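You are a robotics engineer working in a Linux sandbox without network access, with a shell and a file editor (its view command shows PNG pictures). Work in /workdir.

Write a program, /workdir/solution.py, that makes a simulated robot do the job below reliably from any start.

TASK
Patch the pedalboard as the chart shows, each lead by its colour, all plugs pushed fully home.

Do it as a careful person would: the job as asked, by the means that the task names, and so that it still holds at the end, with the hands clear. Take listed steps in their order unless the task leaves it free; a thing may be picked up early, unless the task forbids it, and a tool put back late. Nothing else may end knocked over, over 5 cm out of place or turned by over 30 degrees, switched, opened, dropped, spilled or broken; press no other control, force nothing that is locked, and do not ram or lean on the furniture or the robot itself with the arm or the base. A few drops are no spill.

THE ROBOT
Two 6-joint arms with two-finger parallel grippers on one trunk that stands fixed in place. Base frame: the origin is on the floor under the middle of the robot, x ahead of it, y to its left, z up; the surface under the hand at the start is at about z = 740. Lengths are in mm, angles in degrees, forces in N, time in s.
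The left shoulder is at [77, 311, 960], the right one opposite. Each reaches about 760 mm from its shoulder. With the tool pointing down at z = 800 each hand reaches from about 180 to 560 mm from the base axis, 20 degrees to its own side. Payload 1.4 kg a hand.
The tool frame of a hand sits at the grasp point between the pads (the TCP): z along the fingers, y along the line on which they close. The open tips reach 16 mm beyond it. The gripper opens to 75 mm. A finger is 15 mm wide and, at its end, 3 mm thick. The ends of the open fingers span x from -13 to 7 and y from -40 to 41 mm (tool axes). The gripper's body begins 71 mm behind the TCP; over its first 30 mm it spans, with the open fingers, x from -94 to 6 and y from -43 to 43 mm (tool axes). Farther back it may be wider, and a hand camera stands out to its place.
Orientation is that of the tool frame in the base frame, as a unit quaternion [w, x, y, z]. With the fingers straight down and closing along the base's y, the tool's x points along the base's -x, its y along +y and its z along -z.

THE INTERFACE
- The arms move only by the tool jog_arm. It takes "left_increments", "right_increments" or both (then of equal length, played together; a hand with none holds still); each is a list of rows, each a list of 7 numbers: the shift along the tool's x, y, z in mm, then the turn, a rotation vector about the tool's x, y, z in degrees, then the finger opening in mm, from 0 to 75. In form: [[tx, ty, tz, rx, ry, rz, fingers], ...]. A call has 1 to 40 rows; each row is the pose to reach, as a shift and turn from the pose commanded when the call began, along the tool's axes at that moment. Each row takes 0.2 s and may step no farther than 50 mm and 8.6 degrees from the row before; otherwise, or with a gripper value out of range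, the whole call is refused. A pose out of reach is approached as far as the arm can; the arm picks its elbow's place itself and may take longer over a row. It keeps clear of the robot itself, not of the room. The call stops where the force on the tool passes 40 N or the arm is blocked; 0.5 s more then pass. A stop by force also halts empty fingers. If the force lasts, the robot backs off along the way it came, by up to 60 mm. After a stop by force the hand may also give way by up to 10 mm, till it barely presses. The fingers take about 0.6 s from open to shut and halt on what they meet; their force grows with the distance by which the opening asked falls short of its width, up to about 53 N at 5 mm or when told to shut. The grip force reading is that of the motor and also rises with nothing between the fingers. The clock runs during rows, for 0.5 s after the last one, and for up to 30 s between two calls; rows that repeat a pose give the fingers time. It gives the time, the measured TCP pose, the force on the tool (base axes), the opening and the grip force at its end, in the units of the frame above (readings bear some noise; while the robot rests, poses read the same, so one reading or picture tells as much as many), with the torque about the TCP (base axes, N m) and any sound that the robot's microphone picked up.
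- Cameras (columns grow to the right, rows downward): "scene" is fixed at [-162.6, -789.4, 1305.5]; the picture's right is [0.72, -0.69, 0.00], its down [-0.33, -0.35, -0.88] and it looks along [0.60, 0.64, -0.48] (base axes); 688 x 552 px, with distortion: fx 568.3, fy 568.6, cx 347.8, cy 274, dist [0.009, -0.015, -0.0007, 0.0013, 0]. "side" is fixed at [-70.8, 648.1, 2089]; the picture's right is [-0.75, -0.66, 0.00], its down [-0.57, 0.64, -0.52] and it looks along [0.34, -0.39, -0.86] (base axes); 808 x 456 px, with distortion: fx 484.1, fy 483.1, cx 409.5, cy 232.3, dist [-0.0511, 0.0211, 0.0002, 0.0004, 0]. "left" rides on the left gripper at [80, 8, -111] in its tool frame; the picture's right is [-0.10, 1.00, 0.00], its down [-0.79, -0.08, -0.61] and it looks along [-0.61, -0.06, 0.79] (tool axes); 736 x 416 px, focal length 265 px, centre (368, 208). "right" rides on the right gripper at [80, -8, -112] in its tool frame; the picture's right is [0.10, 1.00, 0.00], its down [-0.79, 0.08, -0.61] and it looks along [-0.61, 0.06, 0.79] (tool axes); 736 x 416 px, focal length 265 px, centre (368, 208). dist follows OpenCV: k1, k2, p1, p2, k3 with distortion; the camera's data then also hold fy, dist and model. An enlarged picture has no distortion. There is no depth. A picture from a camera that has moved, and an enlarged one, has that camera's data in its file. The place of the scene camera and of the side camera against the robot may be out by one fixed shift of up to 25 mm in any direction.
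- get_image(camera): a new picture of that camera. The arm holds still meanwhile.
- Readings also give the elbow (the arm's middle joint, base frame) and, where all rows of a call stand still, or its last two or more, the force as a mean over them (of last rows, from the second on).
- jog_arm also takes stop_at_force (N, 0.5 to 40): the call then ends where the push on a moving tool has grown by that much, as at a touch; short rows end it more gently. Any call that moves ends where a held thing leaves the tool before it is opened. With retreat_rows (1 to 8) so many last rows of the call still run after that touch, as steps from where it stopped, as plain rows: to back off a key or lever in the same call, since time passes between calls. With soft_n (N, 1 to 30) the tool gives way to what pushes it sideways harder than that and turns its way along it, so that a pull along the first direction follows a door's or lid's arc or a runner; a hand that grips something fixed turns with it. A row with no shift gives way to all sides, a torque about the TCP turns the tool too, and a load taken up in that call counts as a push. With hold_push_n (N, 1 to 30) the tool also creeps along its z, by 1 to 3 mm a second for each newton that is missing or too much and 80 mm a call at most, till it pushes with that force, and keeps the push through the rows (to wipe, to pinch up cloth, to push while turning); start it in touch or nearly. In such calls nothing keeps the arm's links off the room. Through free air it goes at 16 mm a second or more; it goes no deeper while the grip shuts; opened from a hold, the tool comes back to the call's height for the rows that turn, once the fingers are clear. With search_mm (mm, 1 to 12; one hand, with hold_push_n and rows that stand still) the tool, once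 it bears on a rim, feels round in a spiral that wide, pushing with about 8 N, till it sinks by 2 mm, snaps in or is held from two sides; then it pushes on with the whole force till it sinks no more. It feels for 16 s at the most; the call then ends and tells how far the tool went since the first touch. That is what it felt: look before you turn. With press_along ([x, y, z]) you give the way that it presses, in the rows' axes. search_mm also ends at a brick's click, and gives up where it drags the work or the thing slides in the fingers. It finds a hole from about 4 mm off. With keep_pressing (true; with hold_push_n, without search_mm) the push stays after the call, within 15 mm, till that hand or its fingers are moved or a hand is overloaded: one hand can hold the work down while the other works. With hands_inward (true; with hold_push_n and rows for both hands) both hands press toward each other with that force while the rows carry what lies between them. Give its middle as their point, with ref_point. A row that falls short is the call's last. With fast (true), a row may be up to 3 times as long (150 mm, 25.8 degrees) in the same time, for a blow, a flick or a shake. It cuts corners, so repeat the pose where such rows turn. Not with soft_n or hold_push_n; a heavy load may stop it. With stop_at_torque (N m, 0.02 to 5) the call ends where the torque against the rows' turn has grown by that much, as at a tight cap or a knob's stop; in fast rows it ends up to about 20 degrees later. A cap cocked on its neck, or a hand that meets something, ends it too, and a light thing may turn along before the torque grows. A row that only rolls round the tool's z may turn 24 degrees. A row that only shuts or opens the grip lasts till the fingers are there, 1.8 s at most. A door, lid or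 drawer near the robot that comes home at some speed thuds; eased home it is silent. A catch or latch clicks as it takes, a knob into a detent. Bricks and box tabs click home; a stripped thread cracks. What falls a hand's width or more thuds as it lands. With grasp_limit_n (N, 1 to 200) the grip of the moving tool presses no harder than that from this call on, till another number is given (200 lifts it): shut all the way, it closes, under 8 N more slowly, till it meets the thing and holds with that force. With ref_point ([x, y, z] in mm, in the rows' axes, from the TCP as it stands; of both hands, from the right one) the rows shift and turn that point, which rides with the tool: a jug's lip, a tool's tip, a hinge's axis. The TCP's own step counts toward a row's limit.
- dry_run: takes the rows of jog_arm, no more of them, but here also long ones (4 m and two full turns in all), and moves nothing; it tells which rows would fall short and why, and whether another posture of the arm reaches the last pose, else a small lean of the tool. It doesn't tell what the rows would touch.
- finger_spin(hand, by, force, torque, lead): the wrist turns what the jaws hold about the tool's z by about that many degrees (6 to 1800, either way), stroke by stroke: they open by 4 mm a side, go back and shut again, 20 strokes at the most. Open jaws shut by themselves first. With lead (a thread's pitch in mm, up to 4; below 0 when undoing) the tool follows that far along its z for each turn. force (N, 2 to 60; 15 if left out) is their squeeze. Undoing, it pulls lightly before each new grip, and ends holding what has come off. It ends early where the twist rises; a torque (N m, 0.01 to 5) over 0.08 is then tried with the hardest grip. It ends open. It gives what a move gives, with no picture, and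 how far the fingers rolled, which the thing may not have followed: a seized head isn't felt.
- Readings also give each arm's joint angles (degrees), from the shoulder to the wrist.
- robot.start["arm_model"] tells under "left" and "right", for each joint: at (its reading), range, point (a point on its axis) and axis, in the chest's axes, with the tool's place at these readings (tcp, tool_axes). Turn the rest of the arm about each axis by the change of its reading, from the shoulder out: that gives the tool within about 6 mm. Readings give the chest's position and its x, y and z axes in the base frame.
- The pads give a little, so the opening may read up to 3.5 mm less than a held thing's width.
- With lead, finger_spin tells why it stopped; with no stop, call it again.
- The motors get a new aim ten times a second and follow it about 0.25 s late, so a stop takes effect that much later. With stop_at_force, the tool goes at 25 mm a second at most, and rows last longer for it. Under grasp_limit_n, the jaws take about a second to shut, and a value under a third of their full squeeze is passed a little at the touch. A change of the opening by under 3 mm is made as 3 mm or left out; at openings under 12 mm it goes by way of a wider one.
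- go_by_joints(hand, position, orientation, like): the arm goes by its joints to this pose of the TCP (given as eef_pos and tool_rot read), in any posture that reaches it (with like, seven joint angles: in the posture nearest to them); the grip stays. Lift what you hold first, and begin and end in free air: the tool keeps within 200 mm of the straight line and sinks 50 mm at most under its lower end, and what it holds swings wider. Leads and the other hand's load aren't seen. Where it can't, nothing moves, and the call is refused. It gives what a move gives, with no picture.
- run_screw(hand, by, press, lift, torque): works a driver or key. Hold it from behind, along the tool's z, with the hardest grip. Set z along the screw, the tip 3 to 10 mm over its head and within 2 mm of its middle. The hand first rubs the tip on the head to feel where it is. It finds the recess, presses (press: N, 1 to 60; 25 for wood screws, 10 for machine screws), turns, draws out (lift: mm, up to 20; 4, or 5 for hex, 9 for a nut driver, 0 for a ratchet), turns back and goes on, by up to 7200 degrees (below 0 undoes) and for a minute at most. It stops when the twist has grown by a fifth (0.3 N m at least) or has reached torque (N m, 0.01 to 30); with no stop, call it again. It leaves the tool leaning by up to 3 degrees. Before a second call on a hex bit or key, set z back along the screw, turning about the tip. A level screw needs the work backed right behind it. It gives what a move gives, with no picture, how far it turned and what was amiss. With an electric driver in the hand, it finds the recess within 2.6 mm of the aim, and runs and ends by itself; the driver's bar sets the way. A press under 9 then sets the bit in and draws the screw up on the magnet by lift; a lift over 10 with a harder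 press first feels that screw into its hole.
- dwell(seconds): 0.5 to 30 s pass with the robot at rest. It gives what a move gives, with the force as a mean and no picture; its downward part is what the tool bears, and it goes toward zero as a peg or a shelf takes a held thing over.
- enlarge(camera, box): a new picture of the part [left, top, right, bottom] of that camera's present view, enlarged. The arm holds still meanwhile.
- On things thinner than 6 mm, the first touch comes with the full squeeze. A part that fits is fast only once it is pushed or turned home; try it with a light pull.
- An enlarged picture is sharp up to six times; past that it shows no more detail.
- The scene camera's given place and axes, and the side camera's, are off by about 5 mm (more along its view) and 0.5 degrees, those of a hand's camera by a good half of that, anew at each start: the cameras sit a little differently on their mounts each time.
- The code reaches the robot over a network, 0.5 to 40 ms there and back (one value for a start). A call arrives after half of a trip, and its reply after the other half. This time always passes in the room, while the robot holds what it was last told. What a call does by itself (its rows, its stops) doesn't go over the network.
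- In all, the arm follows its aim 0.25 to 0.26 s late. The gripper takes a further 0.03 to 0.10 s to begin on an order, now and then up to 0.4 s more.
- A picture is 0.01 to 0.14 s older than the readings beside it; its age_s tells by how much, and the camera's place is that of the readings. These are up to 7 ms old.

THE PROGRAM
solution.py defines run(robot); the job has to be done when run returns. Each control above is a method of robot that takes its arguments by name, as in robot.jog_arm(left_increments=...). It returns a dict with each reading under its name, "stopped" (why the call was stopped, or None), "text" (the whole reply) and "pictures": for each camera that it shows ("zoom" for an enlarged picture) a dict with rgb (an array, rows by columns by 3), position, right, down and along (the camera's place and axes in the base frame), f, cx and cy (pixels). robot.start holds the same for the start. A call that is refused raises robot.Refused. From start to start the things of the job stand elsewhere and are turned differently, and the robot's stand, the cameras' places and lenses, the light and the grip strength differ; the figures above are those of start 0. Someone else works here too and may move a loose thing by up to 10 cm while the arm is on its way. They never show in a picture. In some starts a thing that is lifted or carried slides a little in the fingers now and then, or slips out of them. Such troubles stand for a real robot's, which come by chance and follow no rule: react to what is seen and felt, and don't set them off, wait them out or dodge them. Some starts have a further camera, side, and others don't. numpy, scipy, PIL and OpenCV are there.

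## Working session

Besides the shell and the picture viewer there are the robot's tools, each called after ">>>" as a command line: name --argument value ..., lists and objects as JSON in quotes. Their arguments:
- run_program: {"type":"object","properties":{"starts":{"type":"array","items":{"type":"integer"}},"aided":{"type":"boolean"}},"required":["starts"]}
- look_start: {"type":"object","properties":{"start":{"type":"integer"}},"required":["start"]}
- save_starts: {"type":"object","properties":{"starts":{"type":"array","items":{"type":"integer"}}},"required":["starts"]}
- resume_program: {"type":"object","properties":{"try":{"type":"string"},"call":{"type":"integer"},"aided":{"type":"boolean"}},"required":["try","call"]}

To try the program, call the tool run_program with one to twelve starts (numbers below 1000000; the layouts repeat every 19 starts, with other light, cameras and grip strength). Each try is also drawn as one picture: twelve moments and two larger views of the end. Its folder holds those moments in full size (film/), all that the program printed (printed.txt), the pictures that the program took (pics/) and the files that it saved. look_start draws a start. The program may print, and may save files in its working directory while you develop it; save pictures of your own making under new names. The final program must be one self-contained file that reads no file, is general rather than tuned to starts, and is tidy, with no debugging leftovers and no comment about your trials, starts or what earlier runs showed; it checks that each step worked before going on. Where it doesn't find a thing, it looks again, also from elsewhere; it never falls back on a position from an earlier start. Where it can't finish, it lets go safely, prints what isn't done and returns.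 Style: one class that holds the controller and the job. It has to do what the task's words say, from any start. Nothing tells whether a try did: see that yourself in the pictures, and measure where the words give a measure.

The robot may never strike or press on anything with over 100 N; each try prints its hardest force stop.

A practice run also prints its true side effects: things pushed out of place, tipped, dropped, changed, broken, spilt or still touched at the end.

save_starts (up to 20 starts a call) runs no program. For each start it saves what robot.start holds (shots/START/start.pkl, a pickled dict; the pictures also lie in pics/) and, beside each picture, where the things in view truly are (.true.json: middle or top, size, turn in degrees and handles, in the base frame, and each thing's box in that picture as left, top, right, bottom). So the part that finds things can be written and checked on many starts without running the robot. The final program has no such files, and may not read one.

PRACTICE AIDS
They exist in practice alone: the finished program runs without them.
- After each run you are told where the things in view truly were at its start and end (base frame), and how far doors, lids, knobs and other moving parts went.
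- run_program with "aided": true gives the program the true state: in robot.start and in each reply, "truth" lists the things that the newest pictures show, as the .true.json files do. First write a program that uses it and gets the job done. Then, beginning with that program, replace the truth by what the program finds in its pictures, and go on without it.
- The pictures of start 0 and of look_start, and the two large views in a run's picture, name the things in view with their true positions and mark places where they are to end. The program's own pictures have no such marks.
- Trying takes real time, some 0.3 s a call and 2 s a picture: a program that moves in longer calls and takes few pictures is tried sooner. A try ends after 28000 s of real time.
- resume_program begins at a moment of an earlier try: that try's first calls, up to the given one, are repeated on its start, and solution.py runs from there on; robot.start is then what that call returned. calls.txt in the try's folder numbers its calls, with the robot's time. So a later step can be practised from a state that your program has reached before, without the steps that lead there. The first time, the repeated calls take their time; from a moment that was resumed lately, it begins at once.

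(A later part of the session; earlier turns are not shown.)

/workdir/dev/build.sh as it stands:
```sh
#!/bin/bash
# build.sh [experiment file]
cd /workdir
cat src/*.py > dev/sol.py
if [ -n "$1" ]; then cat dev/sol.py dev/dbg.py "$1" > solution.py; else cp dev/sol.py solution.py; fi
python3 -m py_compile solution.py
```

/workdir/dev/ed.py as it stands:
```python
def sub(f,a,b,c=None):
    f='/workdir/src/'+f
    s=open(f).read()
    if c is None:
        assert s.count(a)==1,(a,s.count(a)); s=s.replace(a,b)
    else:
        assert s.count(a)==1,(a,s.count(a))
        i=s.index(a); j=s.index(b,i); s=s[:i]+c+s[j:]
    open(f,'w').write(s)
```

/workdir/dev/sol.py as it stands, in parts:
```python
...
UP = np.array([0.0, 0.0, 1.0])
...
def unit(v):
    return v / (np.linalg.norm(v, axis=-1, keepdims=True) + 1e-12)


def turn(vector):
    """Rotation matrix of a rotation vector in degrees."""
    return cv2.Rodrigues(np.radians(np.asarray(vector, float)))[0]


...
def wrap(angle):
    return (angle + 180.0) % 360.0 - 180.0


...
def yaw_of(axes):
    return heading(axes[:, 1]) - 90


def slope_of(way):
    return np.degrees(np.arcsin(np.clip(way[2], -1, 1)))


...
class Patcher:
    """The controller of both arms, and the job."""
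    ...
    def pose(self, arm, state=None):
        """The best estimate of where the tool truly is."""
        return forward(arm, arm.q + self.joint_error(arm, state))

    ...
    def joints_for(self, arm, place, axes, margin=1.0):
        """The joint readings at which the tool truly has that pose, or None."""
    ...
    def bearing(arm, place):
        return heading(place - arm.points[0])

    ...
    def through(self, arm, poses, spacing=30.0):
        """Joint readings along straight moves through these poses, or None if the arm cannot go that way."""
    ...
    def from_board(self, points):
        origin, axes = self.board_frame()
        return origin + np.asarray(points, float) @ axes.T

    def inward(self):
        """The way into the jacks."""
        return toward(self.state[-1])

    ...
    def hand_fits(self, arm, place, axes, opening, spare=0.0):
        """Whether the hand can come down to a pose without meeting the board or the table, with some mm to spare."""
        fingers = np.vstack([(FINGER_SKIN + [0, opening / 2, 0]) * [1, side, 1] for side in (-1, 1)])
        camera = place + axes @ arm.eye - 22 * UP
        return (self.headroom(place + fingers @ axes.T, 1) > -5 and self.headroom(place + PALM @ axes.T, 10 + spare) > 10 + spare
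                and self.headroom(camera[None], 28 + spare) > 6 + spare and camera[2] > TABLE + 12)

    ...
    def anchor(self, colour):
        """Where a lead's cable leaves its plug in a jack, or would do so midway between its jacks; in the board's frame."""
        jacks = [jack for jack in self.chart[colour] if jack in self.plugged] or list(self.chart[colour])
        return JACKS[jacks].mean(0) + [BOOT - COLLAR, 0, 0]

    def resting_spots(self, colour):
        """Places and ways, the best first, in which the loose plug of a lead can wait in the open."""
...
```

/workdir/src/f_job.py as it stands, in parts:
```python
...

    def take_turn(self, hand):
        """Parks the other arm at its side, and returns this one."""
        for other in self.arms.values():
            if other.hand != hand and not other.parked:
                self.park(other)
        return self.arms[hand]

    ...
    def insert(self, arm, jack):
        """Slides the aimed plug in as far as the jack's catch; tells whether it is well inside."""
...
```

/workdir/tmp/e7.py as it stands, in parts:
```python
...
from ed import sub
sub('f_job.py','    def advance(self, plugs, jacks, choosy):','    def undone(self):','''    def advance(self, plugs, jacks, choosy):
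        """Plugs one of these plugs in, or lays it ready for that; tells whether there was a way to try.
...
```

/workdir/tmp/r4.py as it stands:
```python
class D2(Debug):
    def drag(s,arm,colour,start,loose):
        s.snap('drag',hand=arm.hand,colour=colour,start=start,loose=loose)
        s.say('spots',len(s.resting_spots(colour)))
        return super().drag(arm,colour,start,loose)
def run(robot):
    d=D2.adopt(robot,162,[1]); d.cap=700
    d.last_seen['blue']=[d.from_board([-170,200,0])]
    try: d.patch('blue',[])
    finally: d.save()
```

```bash
cd /workdir && cat > tmp/off.py <<'E'
import sys,pickle,numpy as np,__main__
exec(open('/workdir/dev/sol.py').read(),__main__.__dict__)
class U(pickle.Unpickler):
    def find_class(s,m,n):
        if n=='Record': return Record
        return super().find_class(m,n)
np.set_printoptions(precision=1,suppress=True,linewidth=200)
def load(run,call):
    p=Patcher.__new__(Patcher); vars(p).update(U(open(f'/workdir/runs/{run}/snap_{call}.pkl','rb')).load())
    p.rehearse=lambda *a: True
    return p
E
python3 - <<'E'
exec(open('tmp/off.py').read())
self=p=load('066_start162',165); arm=p.arms['left']; colour='blue'; start=p.extra['start']; loose=p.extra['loose']
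anchor, (tool, axes) = self.from_board(self.anchor(colour)), self.pose(arm)
tied=True
leash = max(np.linalg.norm(start - anchor), 270 - 1.3 * loose) if tied else 500
lift = min(loose + 70, leash)
print(anchor,tool,leash,lift,yaw_of(axes),self.bearing(arm,start),arm.q)
for spot, _ in self.resting_spots(colour)[::4][:25]:
    out = unit((spot - anchor) * [1, 1, 0])
    points = [start + 0.7 * lift * UP, (anchor - 45 * self.inward() + 15 * out if tied else start) + lift * UP,
              spot + 30 * out + (lift - 20) * UP, spot - min(loose, 60) * out + 15 * UP]
    points = [anchor + unit(point - anchor) * min(np.linalg.norm(point - anchor), leash) for point in points]
    yaws = [self.bearing(arm, point) + share * wrap(yaw_of(axes) - self.bearing(arm, start)) for point, share in zip(points, (0.9, 0.8, 0.7, 0.7))]
    poses = [(point + tool - start, turn((yaw - yaw_of(axes)) * UP) @ axes) for point, yaw in zip(points, yaws)]
    print(spot,np.linalg.norm(spot - start) > 70, self.hand_fits(arm, *poses[-1], 40),[self.joints_for(arm,*q,-1) is not None for q in poses],self.through(arm,poses) is not None, poses[-1][0], poses[-1][0]+poses[-1][1]@arm.eye)
E
```

```text
[356.7   1.6 787.5] [228.6  61.5 771.1] 151.18711536496332 151.18711536496332 -19.572827077288267 -55.990728432769984 [ 48.4  35.1 111.   45.9  89.7  28.6]
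[ 292.9 -180.7  747.6] True False [True, False, False, False] False [ 320.2 -124.6  774.6] [270.6 -84.5 896.7]
[ 272.9 -181.4  747.6] True False [True, False, False, False] False [ 305.4 -127.3  774.6] [257.  -85.8 896.7]
[302.6 119.8 747.6] True False [True, False, True, True] False [335.1  64.8 774.6] [275.6  87.7 896.7]
[ 293.9 -210.7  747.6] True False [True, False, False, False] False [ 321.8 -142.2  776.5] [ 272.8 -101.3  898.5]
[321.6 150.5 747.6] True False [True, False, True, True] False [342.8  91.6 774.6] [281.8 110.1 896.7]
[341.6 151.2 747.6] True False [True, False, True, True] False [355.1  91.  774.6] [293.7 108.3 896.7]
[281.6 149.1 747.6] True False [True, False, True, True] False [316.3  95.1 774.6] [256.1 116.1 896.7]
[300.6 179.8 747.6] True False [True, False, True, True] False [326.1 122.1 774.6] [264.3 137.7 896.7]
[ 272.9 -181.4  747.6] True False [True, False, False, False] False [ 305.4 -127.3  774.6] [257.  -85.8 896.7]
[260.6 178.4 747.6] True False [True, False, True, True] False [296.7 125.2 774.6] [235.8 143.9 896.7]
[261.6 148.4 747.6] True False [True, False, True, True] False [301.7  97.6 774.6] [242.  120.  896.7]
[ 293.9 -210.7  747.6] True False [True, False, False, False] False [ 321.8 -142.2  776.5] [ 272.8 -101.3  898.5]
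[ 313.9 -210.   747.6] True False [True, False, False, False] False [ 334.6 -145.2  775.7] [ 284.9 -105.3  897.8]
[289.8 -90.7 747.6] True False [True, False, False, True] False [332.5 -42.7 774.6] [278.4  -8.8 896.7]
[361.6 151.9 747.6] True False [True, False, True, True] False [367.1  91.4 774.6] [305.4 107.4 896.7]
[261.6 148.4 747.6] True False [True, False, True, True] False [301.7  97.6 774.6] [242.  120.  896.7]
[379.5 212.5 747.6] True True [True, False, True, True] False [380.2 149.4 775.1] [316.8 155.4 897.2]
[ 290.8 -120.7  747.6] True False [True, False, False, True] False [326.8 -68.4 774.6] [274.3 -32.2 896.7]
[ 291.8 -150.7  747.6] True False [True, False, False, False] False [322.8 -96.  774.6] [271.9 -57.7 896.7]
[302.6 119.8 747.6] True False [True, False, True, True] False [335.1  64.8 774.6] [275.6  87.7 896.7]
[321.6 150.5 747.6] True False [True, False, True, True] False [342.8  91.6 774.6] [281.8 110.1 896.7]
[400.5 183.2 747.6] True False [True, False, True, True] False [393.9 124.4 774.6] [330.8 133.2 896.7]
[341.6 151.2 747.6] True False [True, False, True, True] False [355.1  91.  774.6] [293.7 108.3 896.7]
[ 270.8 -121.4  747.6] True False [True, False, False, True] False [312.7 -72.7 774.6] [261.4 -34.9 896.7]
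[ 292.9 -180.7  747.6] True False [True, False, False, False] False [ 320.2 -124.6  774.6] [270.6 -84.5 896.7]
```

```bash
cd /workdir && python3 - <<'E'
import sys; sys.path.insert(0,'dev')
from ed import sub
sub('f_job.py','''            poses = [(point + tool - start, turn((yaw - yaw_of(axes)) * UP) @ axes) for point, yaw in zip(points, yaws)]
''','''            poses = [self.eased(arm, point + tool - start, turn((yaw - yaw_of(axes)) * UP) @ axes) for point, yaw in zip(points, yaws)]
''')
sub('f_job.py','''    def take_turn(self, hand):
''','''    def eased(self, arm, place, axes):
        """A pose, with the fingers leaned as much farther as the arm needs to get there."""
        poses = [(place, axes @ turn([0, -lean, 0])) for lean in (0, 12, 24, 36)]
        return next((pose for pose in poses if self.joints_for(arm, *pose, 2) is not None), poses[0])

    def take_turn(self, hand):
''')
E
dev/build.sh tmp/r4.py; python3 - <<'E'
exec(open('tmp/off.py').read())
for call in (165,270,451):
    self=p=load('066_start162',call); arm=p.arms['left']
    p.tow=lambda arm,way,pace: print([(a.round(),round(yaw_of(b)),round(slope_of(b[:,2]))) for a,b in way]) or True
    p.drag(arm,'blue',p.extra['start'],p.extra['loose'])
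E
```

```text
[(array([242.,  56., 869.]), -22, -82), (array([316., -13., 942.]), -22, -86), (array([ 306., -127.,  855.]), -35, -74), (array([ 305., -127.,  775.]), -35, -86)]
[(array([252.,  52., 868.]), -21, -82), (array([319., -18., 937.]), -23, -86), (array([ 311., -126.,  851.]), -35, -74), (array([ 308., -132.,  778.]), -36, -86)]
[(array([247.,  56., 871.]), -20, -82), (array([321., -16., 944.]), -21, -85), (array([ 322., -133.,  858.]), -33, -73), (array([ 324., -127.,  776.]), -33, -85)]
```

>>> resume_program --try "061_start162" --call 521 --aided true

```text
start 162: the program ran to its end; ended at 878 s after 584 calls; force stops 0; side effects: none; picture: runs/067_start162/film.png
truly, at the start (base frame, mm): red pedal lead middle [390.0, 301.0, 743.0]; red patch plug middle [290.0, 350.0, 747.0], turned -105.0 degrees; red patch plug middle [279.0, 309.0, 747.0], turned -105.0 degrees; yellow pedal lead middle [400.0, -595.0, 752.0]; yellow patch plug middle [309.0, -532.0, 747.0], turned -115.0 degrees; yellow patch plug middle [292.0, -570.0, 747.0], turned -115.0 degrees; green pedal lead middle [487.0, -566.0, 743.0]; green patch plug middle [378.0, -589.0, 747.0], turned -68.0 degrees; green patch plug middle [394.0, -627.0, 747.0], turned -68.0 degrees; blue pedal lead middle [597.0, 310.0, 743.0]; blue patch plug middle [505.0, 373.0, 747.0], turned -113.0 degrees; blue patch plug middle [488.0, 334.0, 747.0], turned -113.0 degrees; pedalboard middle [451.0, -112.0, 789.0], turned -86.0 degrees; patching work board middle [436.0, -113.0, 751.0], turned -86.0 degrees
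truly, at the end (base frame, mm): red pedal lead middle [390.0, 301.0, 743.0]; red patch plug middle [290.0, 350.0, 747.0], turned -105.0 degrees; red patch plug middle [279.0, 309.0, 747.0], turned -105.0 degrees; yellow pedal lead middle [400.0, -595.0, 752.0]; yellow patch plug middle [309.0, -532.0, 747.0], turned -115.0 degrees; yellow patch plug middle [292.0, -570.0, 747.0], turned -115.0 degrees; green pedal lead middle [487.0, -566.0, 743.0]; green patch plug middle [378.0, -589.0, 747.0], turned -68.0 degrees; green patch plug middle [394.0, -627.0, 747.0], turned -68.0 degrees; blue pedal lead middle [357.0, -119.0, 788.0]; blue patch plug middle [400.0, -187.0, 787.0], turned -87.0 degrees; blue patch plug middle [386.0, 11.0, 787.0], turned 95.0 degrees; pedalboard middle [454.0, -114.0, 789.0], turned -86.0 degrees; patching work board middle [439.0, -114.0, 751.0], turned -86.0 degrees; patch chart middle [795.0, -138.0, 873.0], turned -94.0 degrees
```

```bash
cd /workdir; grep -v "\] look\|\] board view\|\] board step\|\] centre\|\] settle\|^right hand\|rehearsal\|TRUE\|\] push \|\] enter\|examine" runs/067_start162/log.txt | cut -c1-150 | head -50; dev/build.sh tmp/full.py; tail -4 solution.py
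```

```text
[11] guess guess=[430 -50   5] score=0.48
[15] guess guess=[450 -80   5] score=0.59
[66] SNAP locate {'colour': 'blue'}
[130] located colour=blue plugs=[] over=set()
[138] tug hand=left place=[234.71  78.94 744.  ] yaw=-17.8 loose=138.55
[150] tugging w=0.3 rise=0
[154] tugging w=2.2 rise=15
[154] SNAP drag {'hand': 'left', 'colour': 'blue', 'start': array([229.02,  61.96, 759.  ]), 'loose': np.float64(138.55070645905252)}
[154] spots 465
[162] held back strain=[ 0.   -0.43  0.    3.53  0.    0.  ] place=[254.36  46.72 841.89]
[181] guess guess=[ 460 -120    5] score=0.59
[181] SNAP locate {'colour': 'blue'}
[245] located colour=blue plugs=[(array([173.,  17., 754.]), 145)] over=set()
[341] tug hand=left place=[232.19 -23.85 744.  ] yaw=-27.62 loose=154.3
[346] SNAP locate {'colour': 'blue'}
[352] located colour=blue plugs=[(array([294.,  90., 753.]), 89)] over=set()
[356] plan hand=right colour=blue lean=24 jack=5
[381] straddle crossed=0 crossings=0
[387] picked w=12.8 F=[-4.1 -4.1  3.8] place=[-4.46  0.   13.04] way=[-0.92  0.    0.4 ] sense=1 lean=24 pinned=False
[392] SNAP plug_in {'hand': 'right', 'jack': 5}
[424] hold place=[-4.19  0.01 13.94] pitch=23.18 share=0.71
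[442] hold place=[-4.43  0.07 14.24] pitch=22.95 share=0.9
[442] aim gap=12 off=[-11.37   1.71   0.23] way=[1. 0. 0.]
[455] hold place=[-4.66  0.07 14.53] pitch=22.86 share=0.74
[455] aim gap=4 off=[-0.03  1.96  1.91] way=[1.   0.01 0.01]
[465] hold place=[-4.66  0.06 14.54] pitch=22.9 share=0.79
[465] aim gap=4 off=[-4.88  0.54 -0.01] way=[ 1.   -0.01 -0.01]
[489] hold place=[-4.61  0.05 14.49] pitch=22.89 share=0.81
[489] aim gap=12 off=[-12.47   1.49   0.92] way=[ 1. -0. -0.]
[502] hold place=[-4.52  0.02 14.38] pitch=22.95 share=0.71
[502] aim gap=4 off=[-4.46  0.2  -0.42] way=[ 1.   -0.01 -0.01]
[522] hold place=[-4.44  0.04 14.23] pitch=22.92 share=0.64
[522] aim gap=12 off=[-12.04   2.43   0.71] way=[1.   0.01 0.01]
[535] hold place=[-4.63  0.04 14.48] pitch=22.77 share=0.76
[535] aim gap=4 off=[-3.49  0.89  0.02] way=[ 1. -0. -0.]
[551] SNAP drive_home {'hand': 'right', 'jack': 5}
[560] holding hand=left spot=[ 8.  70.  75.1] yaw=-41.6 slope=-70.0 force=[ -9.59  -0.31 -24.  ]
[569] shove n=21 heard= off=[28.1  -0.07  5.32] jack=5 helper=[ 5.03 72.4  89.8 ]
[571] NOTE ['heard: snap']
[571] shove n=23 heard=heard: snap off=[32.18  0.29  5.94] jack=5 helper=[ 4.46 72.18 88.52]
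[584] inspect jack=5 gap=-0.25 share=0.83 place=[-17.55   0.22   0.33] way=[ 1.   -0.01  0.01]
def run(robot):
    d=Debug(robot); d.cap=4000
    try: d.run()
    finally: d.save()
```

>>> run_program --starts '[187,206,225,181,200,175,170,172,182,178]' --aided true

```text
start 187: the program ran to its end; ended at 1787 s after 2168 calls; force stops 0; side effects: none; picture: runs/068_start187/film.png
truly, at the start (base frame, mm): red pedal lead middle [526.0, 573.0, 743.0]; red patch plug middle [415.0, 563.0, 747.0], turned -74.0 degrees; red patch plug middle [427.0, 522.0, 747.0], turned -74.0 degrees; yellow pedal lead middle [406.0, -552.0, 749.0]; yellow patch plug middle [323.0, -479.0, 747.0], turned -121.0 degrees; yellow patch plug middle [302.0, -515.0, 747.0], turned -121.0 degrees; green pedal lead middle [539.0, -515.0, 743.0]; green patch plug middle [431.0, -537.0, 747.0], turned -68.0 degrees; green patch plug middle [446.0, -576.0, 747.0], turned -68.0 degrees; blue pedal lead middle [519.0, 494.0, 743.0]; blue patch plug middle [411.0, 469.0, 747.0], turned -66.0 degrees; blue patch plug middle [428.0, 430.0, 747.0], turned -66.0 degrees; pedalboard middle [422.0, -27.0, 789.0], turned -83.0 degrees; patching work board middle [408.0, -29.0, 751.0], turned -83.0 degrees
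truly, at the end (base frame, mm): red pedal lead middle [253.0, 70.0, 766.0]; red patch plug middle [362.0, 35.0, 787.0], turned 97.0 degrees; red patch plug middle [350.0, 134.0, 787.0], turned 98.0 degrees; yellow pedal lead middle [276.0, -95.0, 768.0]; yellow patch plug middle [387.0, -163.0, 787.0], turned 97.0 degrees; yellow patch plug middle [367.0, -5.0, 787.0], turned 98.0 degrees; green pedal lead middle [280.0, -143.0, 770.0]; green patch plug middle [391.0, -203.0, 787.0], turned 97.0 degrees; green patch plug middle [374.0, -64.0, 787.0], turned 97.0 degrees; blue pedal lead middle [306.0, 6.0, 781.0]; blue patch plug middle [355.0, 95.0, 787.0], turned 98.0 degrees; blue patch plug middle [379.0, -103.0, 787.0], turned -84.0 degrees
All four leads are patched and their plugs are home.

start 206: the program ran to its end; ended at 1686 s after 2023 calls; force stops 0; side effects: none; picture: runs/068_start206/film.png
truly, at the start (base frame, mm): red pedal lead middle [526.0, 573.0, 743.0]; red patch plug middle [415.0, 563.0, 747.0], turned -74.0 degrees; red patch plug middle [427.0, 522.0, 747.0], turned -74.0 degrees; yellow pedal lead middle [406.0, -552.0, 749.0]; yellow patch plug middle [323.0, -479.0, 747.0], turned -121.0 degrees; yellow patch plug middle [302.0, -515.0, 747.0], turned -121.0 degrees; green pedal lead middle [539.0, -515.0, 743.0]; green patch plug middle [431.0, -537.0, 747.0], turned -68.0 degrees; green patch plug middle [446.0, -576.0, 747.0], turned -68.0 degrees; blue pedal lead middle [519.0, 494.0, 743.0]; blue patch plug middle [411.0, 469.0, 747.0], turned -66.0 degrees; blue patch plug middle [428.0, 430.0, 747.0], turned -66.0 degrees; pedalboard middle [422.0, -27.0, 789.0], turned -83.0 degrees;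 patching work board middle [408.0, -29.0, 751.0], turned -83.0 degrees
truly, at the end (base frame, mm): red pedal lead middle [256.0, 73.0, 767.0]; red patch plug middle [366.0, 37.0, 787.0], turned 96.0 degrees; red patch plug middle [355.0, 136.0, 787.0], turned 97.0 degrees; yellow pedal lead middle [280.0, -93.0, 766.0]; yellow patch plug middle [388.0, -162.0, 787.0], turned 96.0 degrees; yellow patch plug middle [371.0, -4.0, 787.0], turned 97.0 degrees; green pedal lead middle [283.0, -141.0, 768.0]; green patch plug middle [393.0, -202.0, 787.0], turned 96.0 degrees; green patch plug middle [377.0, -63.0, 787.0], turned 97.0 degrees; blue pedal lead middle [278.0, -14.0, 766.0]; blue patch plug middle [382.0, -102.0, 787.0], turned 96.0 degrees; blue patch plug middle [360.0, 96.0, 787.0], turned 97.0 degrees
truly, parts that move: teal box right front ear turns from 90 (shut) to 0 (open) degrees: -0 at the start, -0 to -0 on the way, -0 at the end; teal box right side turns from 90 (shut) to 0 (open) degrees: 0 at the start, 0 to 0 on the way, 0 at the end; teal box right back ear turns from 90 (shut) to 0 (open) degrees: 0 at the start, 0 to 0 on the way, 0 at the end; teal box right lid wing turns from 90 (shut) to 0 (open) degrees: 0 at the start, 0 to 0 on the way, 0 at the end
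All four leads are patched and their plugs are home.

start 225: the program ran to its end; ended at 1850 s after 2259 calls; force stops 0; side effects: none; picture: runs/068_start225/film.png
truly, at the start (base frame, mm): red pedal lead middle [526.0, 573.0, 743.0]; red patch plug middle [415.0, 563.0, 747.0], turned -74.0 degrees; red patch plug middle [427.0, 522.0, 747.0], turned -74.0 degrees; yellow pedal lead middle [406.0, -552.0, 749.0]; yellow patch plug middle [323.0, -479.0, 747.0], turned -121.0 degrees; yellow patch plug middle [302.0, -515.0, 747.0], turned -121.0 degrees; green pedal lead middle [539.0, -515.0, 743.0]; green patch plug middle [431.0, -537.0, 747.0], turned -68.0 degrees; green patch plug middle [446.0, -576.0, 747.0], turned -68.0 degrees; blue pedal lead middle [519.0, 494.0, 743.0]; blue patch plug middle [411.0, 469.0, 747.0], turned -66.0 degrees; blue patch plug middle [428.0, 430.0, 747.0], turned -66.0 degrees
truly, at the end (base frame, mm): red pedal lead middle [254.0, 71.0, 770.0]; red patch plug middle [365.0, 36.0, 787.0], turned 96.0 degrees; red patch plug middle [353.0, 135.0, 787.0], turned 97.0 degrees; yellow pedal lead middle [280.0, -93.0, 764.0]; yellow patch plug middle [388.0, -162.0, 787.0], turned 96.0 degrees; yellow patch plug middle [369.0, -4.0, 787.0], turned 97.0 degrees; green pedal lead middle [283.0, -142.0, 766.0]; green patch plug middle [393.0, -202.0, 787.0], turned 96.0 degrees; green patch plug middle [376.0, -63.0, 787.0], turned 97.0 degrees; blue pedal lead middle [296.0, -11.0, 771.0]; blue patch plug middle [358.0, 95.0, 787.0], turned 97.0 degrees; blue patch plug middle [381.0, -103.0, 787.0], turned 96.0 degrees
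truly, parts that move: teal box left front ear turns from 90 (shut) to 0 (open) degrees: -0 at the start, -0 to -0 on the way, -0 at the end; teal box right front ear turns from 90 (shut) to 0 (open) degrees: -0 at the start, -0 to -0 on the way, -0 at the end; teal box inner wall turns from 90 (shut) to 0 (open) degrees: 0 at the start, 0 to 0 on the way, 0 at the end; teal box wall top turns from 90 (shut) to 0 (open) degrees: -0 at the start, -0 to -0 on the way, -0 at the end; teal box front wall turns from 90 (shut) to 0 (open) degrees: -0 at the start, -0 to -0 on the way, -0 at the end; teal box right side turns from 90 (shut) to 0 (open) degrees: 0 at the start, 0 to 0 on the way, 0 at the end; teal box right back ear turns from 90 (shut) to 0 (open) degrees: 0 at the start, 0 to 0 on the way, 0 at the end
All four leads are patched and their plugs are home.

start 181: the program ran to its end; ended at 1658 s after 1987 calls; force stops 0; side effects: none; picture: runs/068_start181/film.png
truly, at the start (base frame, mm): red pedal lead middle [390.0, 301.0, 743.0]; red patch plug middle [290.0, 350.0, 747.0], turned -105.0 degrees; red patch plug middle [279.0, 309.0, 747.0], turned -105.0 degrees; yellow pedal lead middle [400.0, -595.0, 752.0]; yellow patch plug middle [309.0, -532.0, 747.0], turned -115.0 degrees; yellow patch plug middle [292.0, -570.0, 747.0], turned -115.0 degrees; green pedal lead middle [487.0, -566.0, 743.0]; green patch plug middle [378.0, -589.0, 747.0], turned -68.0 degrees; green patch plug middle [394.0, -627.0, 747.0], turned -68.0 degrees; blue pedal lead middle [597.0, 310.0, 743.0]; blue patch plug middle [505.0, 373.0, 747.0], turned -113.0 degrees; blue patch plug middle [488.0, 334.0, 747.0], turned -113.0 degrees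; pedalboard middle [451.0, -112.0, 789.0], turned -86.0 degrees; patching work board middle [436.0, -113.0, 751.0], turned -86.0 degrees
truly, at the end (base frame, mm): red pedal lead middle [287.0, -5.0, 765.0]; red patch plug middle [394.0, -46.0, 787.0], turned 94.0 degrees; red patch plug middle [387.0, 54.0, 787.0], turned 95.0 degrees; yellow pedal lead middle [302.0, -172.0, 767.0]; yellow patch plug middle [407.0, -245.0, 787.0], turned 93.0 degrees; yellow patch plug middle [396.0, -86.0, 787.0], turned 94.0 degrees; green pedal lead middle [303.0, -220.0, 766.0]; green patch plug middle [410.0, -285.0, 787.0], turned 93.0 degrees; green patch plug middle [400.0, -146.0, 787.0], turned 94.0 degrees; blue pedal lead middle [305.0, -93.0, 764.0]; blue patch plug middle [403.0, -185.0, 787.0], turned 93.0 degrees; blue patch plug middle [390.0, 14.0, 787.0], turned 94.0 degrees; pedalboard middle [457.0, -112.0, 789.0], turned -86.0 degrees
truly, parts that move: teal box right side turns from 90 (shut) to 0 (open) degrees: 0 at the start, 0 to 0 on the way, 0 at the end
All four leads are patched and their plugs are home.

start 200: the program ran to its end; ended at 1655 s after 1981 calls; force stops 0; side effects: none; picture: runs/068_start200/film.png
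truly, at the start (base frame, mm): red pedal lead middle [390.0, 301.0, 743.0]; red patch plug middle [290.0, 350.0, 747.0], turned -105.0 degrees; red patch plug middle [279.0, 309.0, 747.0], turned -105.0 degrees; yellow pedal lead middle [400.0, -595.0, 752.0]; yellow patch plug middle [309.0, -532.0, 747.0], turned -115.0 degrees; yellow patch plug middle [292.0, -570.0, 747.0], turned -115.0 degrees; green pedal lead middle [487.0, -566.0, 743.0]; green patch plug middle [378.0, -589.0, 747.0], turned -68.0 degrees; green patch plug middle [394.0, -627.0, 747.0], turned -68.0 degrees; blue pedal lead middle [597.0, 310.0, 743.0]; blue patch plug middle [505.0, 373.0, 747.0], turned -113.0 degrees; blue patch plug middle [488.0, 334.0, 747.0], turned -113.0 degrees; pedalboard middle [451.0, -112.0, 789.0], turned -86.0 degrees; patching work board middle [436.0, -113.0, 751.0], turned -86.0 degrees
truly, at the end (base frame, mm): red pedal lead middle [294.0, -2.0, 771.0]; red patch plug middle [388.0, 54.0, 787.0], turned 95.0 degrees; red patch plug middle [394.0, -46.0, 787.0], turned 94.0 degrees; yellow pedal lead middle [302.0, -172.0, 769.0]; yellow patch plug middle [408.0, -245.0, 787.0], turned 93.0 degrees; yellow patch plug middle [397.0, -86.0, 787.0], turned 94.0 degrees; green pedal lead middle [303.0, -219.0, 768.0]; green patch plug middle [411.0, -285.0, 787.0], turned 94.0 degrees; green patch plug middle [401.0, -146.0, 787.0], turned 94.0 degrees; blue pedal lead middle [307.0, -92.0, 766.0]; blue patch plug middle [390.0, 14.0, 787.0], turned -86.0 degrees; blue patch plug middle [404.0, -185.0, 787.0], turned -86.0 degrees; pedalboard middle [458.0, -112.0, 789.0], turned -86.0 degrees
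truly, parts that move: teal box right front ear turns from 90 (shut) to 0 (open) degrees: -0 at the start, -0 to -0 on the way, -0 at the end; teal box right side turns from 90 (shut) to 0 (open) degrees: 0 at the start, 0 to 0 on the way, 0 at the end; teal box back wall turns from 90 (shut) to 0 (open) degrees: -0 at the start, -0 to -0 on the way, -0 at the end; teal box right back ear turns from 90 (shut) to 0 (open) degrees: 0 at the start, 0 to 0 on the way, 0 at the end
All four leads are patched and their plugs are home.

start 175: the program ran to its end; ended at 1650 s after 1947 calls; force stops 0; side effects: none; picture: runs/068_start175/film.png
truly, at the start (base frame, mm): red pedal lead middle [510.0, 527.0, 743.0]; red patch plug middle [400.0, 544.0, 747.0], turned -88.0 degrees; red patch plug middle [402.0, 502.0, 747.0], turned -88.0 degrees; yellow pedal lead middle [537.0, -414.0, 743.0]; yellow patch plug middle [428.0, -434.0, 747.0], turned -69.0 degrees; yellow patch plug middle [443.0, -473.0, 747.0], turned -69.0 degrees; green pedal lead middle [617.0, -590.0, 743.0]; green patch plug middle [519.0, -536.0, 747.0], turned -108.0 degrees; green patch plug middle [507.0, -576.0, 747.0], turned -108.0 degrees; blue pedal lead middle [631.0, 428.0, 743.0]; blue patch plug middle [526.0, 463.0, 747.0], turned -98.0 degrees; blue patch plug middle [520.0, 422.0, 747.0], turned -98.0 degrees
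truly, at the end (base frame, mm): red pedal lead middle [419.0, 113.0, 770.0]; red patch plug middle [523.0, 133.0, 787.0], turned 75.0 degrees; red patch plug middle [497.0, 36.0, 787.0], turned 76.0 degrees; yellow pedal lead middle [370.0, -52.0, 764.0]; yellow patch plug middle [445.0, -156.0, 787.0], turned 75.0 degrees; yellow patch plug middle [487.0, -2.0, 787.0], turned 76.0 degrees; green pedal lead middle [355.0, -99.0, 765.0]; green patch plug middle [435.0, -195.0, 787.0], turned 75.0 degrees; green patch plug middle [471.0, -60.0, 787.0], turned 76.0 degrees; blue pedal lead middle [413.0, 18.0, 771.0]; blue patch plug middle [513.0, 94.0, 787.0], turned 76.0 degrees; blue patch plug middle [461.0, -98.0, 787.0], turned 74.0 degrees
truly, parts that move: teal box wall top turns from 90 (shut) to 0 (open) degrees: -0 at the start, -0 to -0 on the way, -0 at the end; teal box front wall turns from 90 (shut) to 0 (open) degrees: -0 at the start, -0 to -0 on the way, -0 at the end; teal box inner wall turns from 90 (shut) to 0 (open) degrees: 0 at the start, 0 to 0 on the way, 0 at the end; teal box right front ear turns from 90 (shut) to 0 (open) degrees: -0 at the start, -0 to -0 on the way, -0 at the end; teal box right side turns from 90 (shut) to 0 (open) degrees: 0 at the start, 0 to 0 on the way, 0 at the end
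All four leads are patched and their plugs are home.

start 170: the program ran to its end; ended at 1520 s after 1827 calls; force stops 0; side effects: none; picture: runs/068_start170/film.png
truly, at the start (base frame, mm): red pedal lead middle [426.0, 575.0, 743.0]; red patch plug middle [315.0, 565.0, 747.0], turned -74.0 degrees; red patch plug middle [327.0, 524.0, 747.0], turned -74.0 degrees; yellow pedal lead middle [398.0, -450.0, 743.0]; yellow patch plug middle [287.0, -442.0, 747.0], turned -83.0 degrees; yellow patch plug middle [292.0, -484.0, 747.0], turned -83.0 degrees; green pedal lead middle [507.0, -591.0, 743.0]; green patch plug middle [408.0, -540.0, 747.0], turned -106.0 degrees; green patch plug middle [396.0, -581.0, 747.0], turned -106.0 degrees; blue pedal lead middle [581.0, 477.0, 743.0]; blue patch plug middle [485.0, 423.0, 747.0], turned -50.0 degrees; blue patch plug middle [511.0, 391.0, 747.0], turned -50.0 degrees
truly, at the end (base frame, mm): red pedal lead middle [270.0, 53.0, 765.0]; red patch plug middle [379.0, 17.0, 787.0], turned 96.0 degrees; red patch plug middle [368.0, 116.0, 787.0], turned 97.0 degrees; yellow pedal lead middle [292.0, -112.0, 765.0]; yellow patch plug middle [400.0, -182.0, 787.0], turned 96.0 degrees; yellow patch plug middle [383.0, -23.0, 787.0], turned 97.0 degrees; green pedal lead middle [295.0, -161.0, 766.0]; green patch plug middle [404.0, -222.0, 787.0], turned 96.0 degrees; green patch plug middle [389.0, -83.0, 787.0], turned 97.0 degrees; blue pedal lead middle [292.0, -26.0, 763.0]; blue patch plug middle [394.0, -122.0, 787.0], turned 96.0 degrees; blue patch plug middle [373.0, 76.0, 787.0], turned 97.0 degrees
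truly, parts that move: teal box left front ear turns from 90 (shut) to 0 (open) degrees: -0 at the start, -0 to -0 on the way, -0 at the end; teal box inner wall turns from 90 (shut) to 0 (open) degrees: 0 at the start, 0 to 0 on the way, 0 at the end; teal box wall top turns from 90 (shut) to 0 (open) degrees: -0 at the start, -0 to -0 on the way, -0 at the end; teal box front wall turns from 90 (shut) to 0 (open) degrees: -0 at the start, -0 to -0 on the way, -0 at the end; teal box right front ear turns from 90 (shut) to 0 (open) degrees: -0 at the start, -0 to -0 on the way, -0 at the end; teal box right side turns from 90 (shut) to 0 (open) degrees: 0 at the start, 0 to 0 on the way, 0 at the end
All four leads are patched and their plugs are home.

start 172: the program ran to its end; ended at 1767 s after 2032 calls; force stops 0; side effects: none; picture: runs/068_start172/film.png
truly, at the start (base frame, mm): red pedal lead middle [572.0, 430.0, 745.0]; red patch plug middle [464.0, 465.0, 747.0], turned -98.0 degrees; red patch plug middle [463.0, 422.0, 747.0], turned -98.0 degrees; yellow pedal lead middle [592.0, -513.0, 744.0]; yellow patch plug middle [481.0, -527.0, 747.0], turned -72.0 degrees; yellow patch plug middle [494.0, -568.0, 747.0], turned -72.0 degrees; green pedal lead middle [468.0, -517.0, 743.0]; green patch plug middle [361.0, -545.0, 747.0], turned -65.0 degrees; green patch plug middle [379.0, -583.0, 747.0], turned -65.0 degrees; blue pedal lead middle [566.0, 368.0, 746.0]; blue patch plug middle [459.0, 355.0, 747.0], turned -71.0 degrees; blue patch plug middle [467.0, 312.0, 747.0], turned -69.0 degrees; pedalboard middle [525.0, -55.0, 789.0], turned -88.0 degrees; patching work board middle [510.0, -55.0, 751.0],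 turned -88.0 degrees
truly, at the end (base frame, mm): red pedal lead middle [372.0, 56.0, 773.0]; red patch plug middle [470.0, 13.0, 787.0], turned -88.0 degrees; red patch plug middle [466.0, 113.0, 787.0], turned -88.0 degrees; yellow pedal lead middle [374.0, -109.0, 772.0]; yellow patch plug middle [472.0, -27.0, 787.0], turned -87.0 degrees; yellow patch plug middle [478.0, -187.0, 787.0], turned -88.0 degrees; green pedal lead middle [373.0, -157.0, 771.0]; green patch plug middle [479.0, -227.0, 787.0], turned 92.0 degrees; green patch plug middle [474.0, -87.0, 787.0], turned 93.0 degrees; blue pedal lead middle [381.0, -31.0, 766.0]; blue patch plug middle [468.0, 73.0, 787.0], turned -87.0 degrees; blue patch plug middle [476.0, -127.0, 787.0], turned -88.0 degrees
truly, parts that move: teal box right lid wing turns from 90 (shut) to 0 (open) degrees: 0 at the start, 0 to 0 on the way, 0 at the end
All four leads are patched and their plugs are home.

start 182: the program ran to its end; ended at 2691 s after 3403 calls; force stops 0; side effects: none; picture: runs/068_start182/film.png
truly, at the start (base frame, mm): red pedal lead middle [385.0, 565.0, 743.0]; red patch plug middle [281.0, 527.0, 747.0], turned -59.0 degrees; red patch plug middle [303.0, 491.0, 747.0], turned -59.0 degrees; yellow pedal lead middle [601.0, -432.0, 743.0]; yellow patch plug middle [490.0, -429.0, 747.0], turned -80.0 degrees; yellow patch plug middle [497.0, -471.0, 747.0], turned -81.0 degrees; green pedal lead middle [374.0, -577.0, 743.0]; green patch plug middle [292.0, -501.0, 747.0], turned -122.0 degrees; green patch plug middle [270.0, -537.0, 747.0], turned -122.0 degrees; blue pedal lead middle [607.0, 448.0, 743.0]; blue patch plug middle [496.0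, 444.0, 747.0], turned -77.0 degrees; blue patch plug middle [506.0, 403.0, 747.0], turned -78.0 degrees; pedalboard middle [430.0, -3.0, 789.0], turned -99.0 degrees; patching work board middle [415.0, -1.0, 751.0], turned -99.0 degrees
truly, at the end (base frame, mm): red pedal lead middle [290.0, 145.0, 765.0]; red patch plug middle [384.0, 78.0, 787.0], turned 79.0 degrees; red patch plug middle [403.0, 176.0, 787.0], turned 80.0 degrees; yellow pedal lead middle [284.0, -154.0, 786.0]; yellow patch plug middle [347.0, -118.0, 787.0], turned -101.0 degrees; yellow patch plug middle [309.0, -48.0, 747.0], turned -36.0 degrees; green pedal lead middle [341.0, -105.0, 809.0]; green patch plug middle [366.0, -20.0, 787.0], turned 79.0 degrees; green patch plug middle [401.0, -213.0, 782.0], turned 31.0 degrees; blue pedal lead middle [285.0, 56.0, 766.0]; blue patch plug middle [358.0, -59.0, 787.0], turned 79.0 degrees; blue patch plug middle [395.0, 137.0, 787.0], turned 80.0 degrees
Not done: the yellow plug is not in tuner out; the green plug is not in boost out.

start 178: the program ran to its end; ended at 2018 s after 2435 calls; force stops 0; side effects: none; picture: runs/068_start178/film.png
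truly, at the start (base frame, mm): red pedal lead middle [643.0, 625.0, 743.0]; red patch plug middle [538.0, 662.0, 747.0], turned -99.0 degrees; red patch plug middle [532.0, 620.0, 747.0], turned -99.0 degrees; yellow pedal lead middle [679.0, -311.0, 743.0]; yellow patch plug middle [574.0, -275.0, 747.0], turned -98.0 degrees; yellow patch plug middle [568.0, -316.0, 747.0], turned -98.0 degrees; green pedal lead middle [553.0, -369.0, 743.0]; green patch plug middle [442.0, -366.0, 747.0], turned -81.0 degrees; green patch plug middle [449.0, -407.0, 747.0], turned -81.0 degrees; blue pedal lead middle [557.0, 576.0, 743.0]; blue patch plug middle [445.0, 592.0, 747.0], turned -81.0 degrees; blue patch plug middle [452.0, 551.0, 747.0], turned -81.0 degrees; pedalboard middle [513.0, 130.0, 789.0], turned -102.0 degrees; patching work board middle [499.0, 134.0, 751.0], turned -102.0 degrees
truly, at the end (base frame, mm): red pedal lead middle [386.0, 278.0, 765.0]; red patch plug middle [478.0, 210.0, 787.0], turned 78.0 degrees; red patch plug middle [499.0, 308.0, 787.0], turned 78.0 degrees; yellow pedal lead middle [357.0, 116.0, 779.0]; yellow patch plug middle [437.0, 15.0, 787.0], turned 78.0 degrees; yellow patch plug middle [470.0, 171.0, 787.0], turned 78.0 degrees; green pedal lead middle [355.0, 58.0, 782.0]; green patch plug middle [429.0, -24.0, 787.0], turned -102.0 degrees; green patch plug middle [457.0, 112.0, 787.0], turned -101.0 degrees; blue pedal lead middle [380.0, 193.0, 764.0]; blue patch plug middle [449.0, 74.0, 787.0], turned 78.0 degrees; blue patch plug middle [490.0, 269.0, 787.0], turned 79.0 degrees
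truly, parts that move: teal box front wall turns from 90 (shut) to 0 (open) degrees: -0 at the start, -0 to -0 on the way, -0 at the end; teal box right side turns from 90 (shut) to 0 (open) degrees: 0 at the start, 0 to 0 on the way, 0 at the end; teal box right back ear turns from 90 (shut) to 0 (open) degrees: 0 at the start, 0 to 0 on the way, 0 at the end; teal box inner wall turns from 90 (shut) to 0 (open) degrees: 0 at the start, 0 to 0 on the way, 0 at the end; teal box wall top turns from 90 (shut) to 0 (open) degrees: -0 at the start, -0 to -0 on the way, -0 at the end
All four leads are patched and their plugs are home.
```

```bash
cd /workdir; python3 tmp/sum.py '068_start182' | cut -c1-200; grep -v "\] look\|\] board view\|\] board step\|\] centre\|\] settle\|^right hand\|rehearsal\|TRUE\|\] push \|\] enter\|\] hold \|\] aim\|SNAP\|guess\|inspect\|shove\|NOTE\|holding" runs/068_start182/log.txt | awk -F'[][]' '$2>700 && $2<1900' | cut -c1-170 | head -90
```

```text
== 068_start182 guess 
   54:L-b n2 pick-w13 lay 
   166:L-b n2 plan(l,18,j5) pick+w13 aaaa eee Dl j5=13 317:PH5 j5=13 Dr 27! j5=0 
   387:L-b n1 plan(l,14,j1) pick+w13 aa eee Dl 21! j1=-1 
   513:L-y n2 pick-w13 lay 
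   628:L-y n2 x pick-w13 lay 
   740:L-y n2 pick-w13 lay 
   852:L-y n2 pick+w0 
   891:L-y x x n1 pick-w26 
   968:L-y x n1 TUG w2.5 guess 
   1078:L-y n2 plan(r,14,j6) 
   1105:L-y n1 plan(r,18,j6) 
   1146:L-y n2 
   1177:L-y n2 TUG w2.9 guess 
   1248:L-y n2 plan(r,18,j6) pick+w13 aa eee Dr 27! j6=-0 
   1396:L-y n1 TUG 
   1467:L-y n1 TUG 
   1533:L-y n1 TUG w0.0 w0.0 w0.0 guess 
   1649:L-y n1 TUG w3.5 guess 
   1794:L-y n1 TUG w1.2 w2.2 guess 
   1855:L-g n2 pick-w13 lay 
   1966:L-g n2 pick-w13 lay 
   2078:L-g n2 plan(r,18,j4) pick+w13 aa eee Dr 27! j4=-0 
   2239:L-g noway noway x n1 
   2280:L-r n2 pick-w13 lay 
   2397:L-r n2 plan(l,18,j2) pick+w13 aa eee Dl 23! j2=-0 
   2528:L-r n1 plan(l,24,j0) pick+w13 aa eee Dl j0=12 2635:PH0 j0=13 Dl 27 2677:STOP 29 2681:STOP 31 2685:STOP 32 2689:STOP 33 2693:STOP 34 j0=12 2708:PH0 j0=13 Dl 34 j0=9 2772:PH0 j0=9 Dl 2804:STOP 2
   2859:L-y n1 
   2864:L-g x x x x n0 
   2964:L-y n1 j0=0 j1=-0 j2=-0 j3=0? j4=-0 j5=-0 j6=0 j7=0? 
   3028:L-y n1 
   3033:L-g x x n0 
   3128:L-y n1 
   3142:L-y n1 TUG 
   3158:L-y n1 TUG 
   3174:L-y n1 TUG 
   3190:L-y n1 TUG 
   3206:L-y n1 TUG 
   3222:L-y n1 TUG 
   3238:L-y n1 TUG 
   3254:L-y n1 TUG 
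   3270:L-y n1 TUG 
   3286:L-y n1 TUG 
   3302:L-y n1 TUG 
   3318:L-y n1 TUG 
   3334:L-y n1 TUG 
   3350:L-y n1 TUG j0=-0 j1=-0 j2=-0 j3=0? j4=-0 j5=-0 j6=0 j7=0?
[746] examine place=[ 488.16 -247.41  739.87] yaw=159.17 slope=-1.24 score=0.9 share=0.57 crossed=0
[747] examine place=[ 511.4  -222.84  747.69] yaw=103.09 slope=-1.84 score=0.9 share=0.77 crossed=0
[747] located colour=yellow plugs=[(array([ 488., -247.,  740.]), 159), (array([ 511., -223.,  748.]), 103)] over=set()
[753] examine place=[ 486.19 -248.07  749.65] yaw=161.93 slope=5.81 score=0.9 share=0.9 crossed=0
[763] examine place=[ 484.51 -245.42  750.86] yaw=162.24 slope=6.5 score=0.9 share=0.98 crossed=0
[767] straddle crossed=0 crossings=0
[768] examine place=[ 485.89 -245.28  750.72] yaw=162.16 slope=5.79 score=0.9 share=0.95 crossed=0
[773] picked w=12.9 F=[-5.  -0.1  0.8] place=[0.18 0.   9.31] way=[ 1. -0.  0.] sense=-1 lean=0 pinned=False
[779] lay touch=[ 340.   -454.48  747.07] way=105.0
[858] examine place=[ 262.91 -131.75  749.91] yaw=107.48 slope=10.13 score=0.9 share=0.69 crossed=0
[859] examine place=[ 285.37 -128.42  748.32] yaw=85.28 slope=-0.31 score=0.9 share=0.69 crossed=0
[859] located colour=yellow plugs=[(array([ 263., -132.,  750.]), 107), (array([ 285., -128.,  748.]), 85)] over=set()
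[865] examine place=[ 266.44 -130.37  753.06] yaw=107.62 slope=13.64 score=0.9 share=0.77 crossed=0
[871] examine place=[ 266.02 -130.09  751.48] yaw=107.56 slope=9.63 score=0.9 share=0.87 crossed=0
[881] straddle crossed=0 crossings=0
[882] examine place=[ 265.07 -130.26  750.89] yaw=106.19 slope=15.05 score=0.9 share=0.77 crossed=0
[887] picked w=0.0 F=[-2.4 -0.3 23.3] place=[-3.48  0.   18.69] way=[-1.    0.   -0.08] sense=1 lean=0 pinned=False
[897] examine place=[ 277.63 -165.78  755.49] yaw=-87.55 slope=-12.21 score=0.62 share=0.2 crossed=0
[902] examine place=[ 275.54 -170.27  755.95] yaw=-86.24 slope=-12.78 score=0.65 share=0.2 crossed=0
[907] examine found=None
[912] examine place=[ 269.97 -169.09  768.33] yaw=-87.45 slope=-15.89 score=0.61 share=0.28 crossed=0
[917] examine place=[ 276.15 -120.82  754.4 ] yaw=93.6 slope=10.41 score=0.63 share=0.85 crossed=0
[922] examine place=[ 275.19 -170.48  748.47] yaw=-96.4 slope=-12.73 score=0.58 share=0.0 crossed=0
[927] examine found=None
[931] located colour=yellow plugs=[(array([ 276., -121.,  754.]), 94)] over=set()
[940] examine place=[ 277.64 -123.7   755.09] yaw=94.56 slope=-1.31 score=0.74 share=0.57 crossed=0
[948] examine place=[ 277.06 -126.44  754.42] yaw=93.91 slope=6.0 score=0.64 share=0.5 crossed=0
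[958] straddle crossed=0 crossings=0
[959] examine place=[ 282.7  -116.11  754.63] yaw=92.26 slope=-0.75 score=0.67 share=0.7 crossed=0
[964] picked w=26.1 F=[ 1.  -1.7 -2.6] place=[2.05 0.   9.5 ] way=[ 0.92  0.   -0.4 ] sense=-1 lean=30 pinned=False
[1012] examine place=[ 285.76 -107.22  747.53] yaw=89.45 slope=0.32 score=0.76 share=0.82 crossed=11
[1013] examine found=None
[1021] located colour=yellow plugs=[(array([ 286., -107.,  748.]), 89)] over=set()
[1029] tug hand=right place=[ 272.83 -256.5   744.  ] yaw=72.51 loose=63.29
[1041] tugging w=2.5 rise=0
[1083] examine place=[246.27  -5.14 753.73] yaw=121.26 slope=2.69 score=0.82 share=0.5 crossed=0
[1084] examine place=[262.56  -4.42 754.16] yaw=115.86 slope=3.15 score=0.74 share=0.42 crossed=13
[1084] located colour=yellow plugs=[(array([246.,  -5., 754.]), 121), (array([263.,  -4., 754.]), 116)] over={'blue'}
[1100] plan hand=right colour=yellow lean=14 jack=6
[1105] examine place=[267.29  -4.5  752.55] yaw=114.01 slope=10.15 score=0.83 share=0.37 crossed=0
[1111] examine place=[247.92  -3.72 752.56] yaw=119.22 slope=-2.28 score=0.79 share=0.6 crossed=3
[1123] located colour=yellow plugs=[(array([248.,  -4., 753.]), 119)] over={'blue'}
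[1124] plan hand=right colour=yellow lean=18 jack=6
[1129] examine place=[248.47  -3.68 750.58] yaw=120.42 slope=0.22 score=0.74 share=0.61 crossed=35
[1137] examine place=[247.81  -1.82 750.18] yaw=120.2 slope=0.8 score=0.72 share=0.69 crossed=37
[1143] straddle crossed=7 crossings=1
[1152] examine place=[238.66  -6.01 751.14] yaw=123.01 slope=1.53 score=0.84 share=0.83 crossed=0
[1153] examine place=[257.02  -7.35 750.48] yaw=117.59 slope=-0.83 score=0.74 share=0.52 crossed=28
[1153] located colour=yellow plugs=[(array([239.,  -6., 751.]), 123), (array([257.,  -7., 750.]), 118)] over={'blue'}
[1164] examine place=[238.89  -5.66 749.02] yaw=123.1 slope=0.66 score=0.77 share=0.89 crossed=0
[1168] examine place=[238.26  -4.05 749.75] yaw=123.21 slope=0.76 score=0.76 share=0.8 crossed=0
[1174] straddle crossed=8 crossings=1
[1183] examine place=[248.14 -11.61 749.74] yaw=127.75 slope=-1.2 score=0.83 share=0.67 crossed=0
[1184] examine place=[230.31 -14.07 750.57] yaw=132.5 slope=-0.45 score=0.81 share=0.83 crossed=0
[1184] located colour=yellow plugs=[(array([248., -12., 750.]), 128), (array([230., -14., 751.]), 132)] over=set()
[1189] tug hand=right place=[272.84 -97.95 744.  ] yaw=-262.87 loose=94.62
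[1201] tugging w=2.9 rise=0
[1253] examine place=[ 198.08 -104.21  754.24] yaw=133.25 slope=-6.31 score=0.89 share=0.6 crossed=0
[1254] examine place=[265.86 -65.18 753.03] yaw=103.11 slope=2.32 score=0.9 share=0.8 crossed=0
[1254] located colour=yellow plugs=[(array([ 198., -104.,  754.]), 133), (array([266., -65., 753.]), 103)] over=set()
[1255] plan hand=right colour=yellow lean=18 jack=6
[1260] examine place=[268.73 -65.13 751.07] yaw=103.53 slope=4.03 score=0.9 share=0.94 crossed=0
[1268] examine place=[267.04 -63.86 750.72] yaw=103.99 slope=4.07 score=0.9 share=0.83 crossed=0
[1276] straddle crossed=0 crossings=0
[1277] examine place=[267.12 -63.55 750.55] yaw=103.97 slope=3.98 score=0.9 share=0.91 crossed=0
[1282] picked w=12.7 F=[-0.4 -1.   1. ] place=[-3.03 -0.   13.13] way=[-0.95 -0.    0.31] sense=1 lean=18 pinned=False
[1405] examine place=[178.21  -7.37 748.56] yaw=99.53 slope=0.63 score=0.89 share=0.78 crossed=0
[1405] located colour=yellow plugs=[(array([178.,  -7., 749.]), 100)] over=set()
[1461] tug hand=right place=[ 225.73 -135.73  744.  ] yaw=-253.93 loose=129.38
[1473] examine place=[182.77 -18.03 754.32] yaw=98.31 slope=-0.89 score=0.82 share=0.83 crossed=0
[1473] located colour=yellow plugs=[(array([183., -18., 754.]), 98)] over=set()
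[1528] tug hand=right place=[ 235.67 -181.17  744.  ] yaw=-261.78 loose=168.42
[1539] examine place=[183.77 -17.23 752.63] yaw=98.76 slope=0.46 score=0.84 share=0.8 crossed=0
[1539] located colour=yellow plugs=[(array([184., -17., 753.]), 99)] over=set()
[1620] tug hand=right place=[ 234.47 -179.08  744.  ] yaw=-73.64 loose=165.75
[1632] tugging w=0.0 rise=0
[1636] tugging w=0.0 rise=15
[1640] tugging w=0.0 rise=30
[1654] examine place=[184.39 -16.14 752.72] yaw=102.31 slope=2.97 score=0.83 share=0.8 crossed=0
[1654] located colour=yellow plugs=[(array([184., -16., 753.]), 102)] over=set()
[1738] tug hand=right place=[ 225.19 -128.89  744.  ] yaw=74.95 loose=117.69
[1750] tugging w=3.5 rise=0
[1799] examine place=[285.75 -66.57 753.7 ] yaw=63.88 slope=-1.32 score=0.9 share=0.8 crossed=6
[1799] located colour=yellow plugs=[(array([286., -67., 754.]), 64)] over=set()
[1804] tug hand=right place=[ 263.45 -194.4   744.  ] yaw=81.91 loose=136.68
[1816] tugging w=1.2 rise=0
[1820] tugging w=2.2 rise=15
[1860] examine place=[ 266.91 -548.84  749.32] yaw=148.47 slope=0.65 score=0.9 share=0.83 crossed=0
[1861] examine place=[ 287.27 -511.71  751.98] yaw=148.15 slope=1.34 score=0.9 share=0.9 crossed=0
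[1861] located colour=green plugs=[(array([ 267., -549.,  749.]), 148), (array([ 287., -512.,  752.]), 148)] over=set()
```

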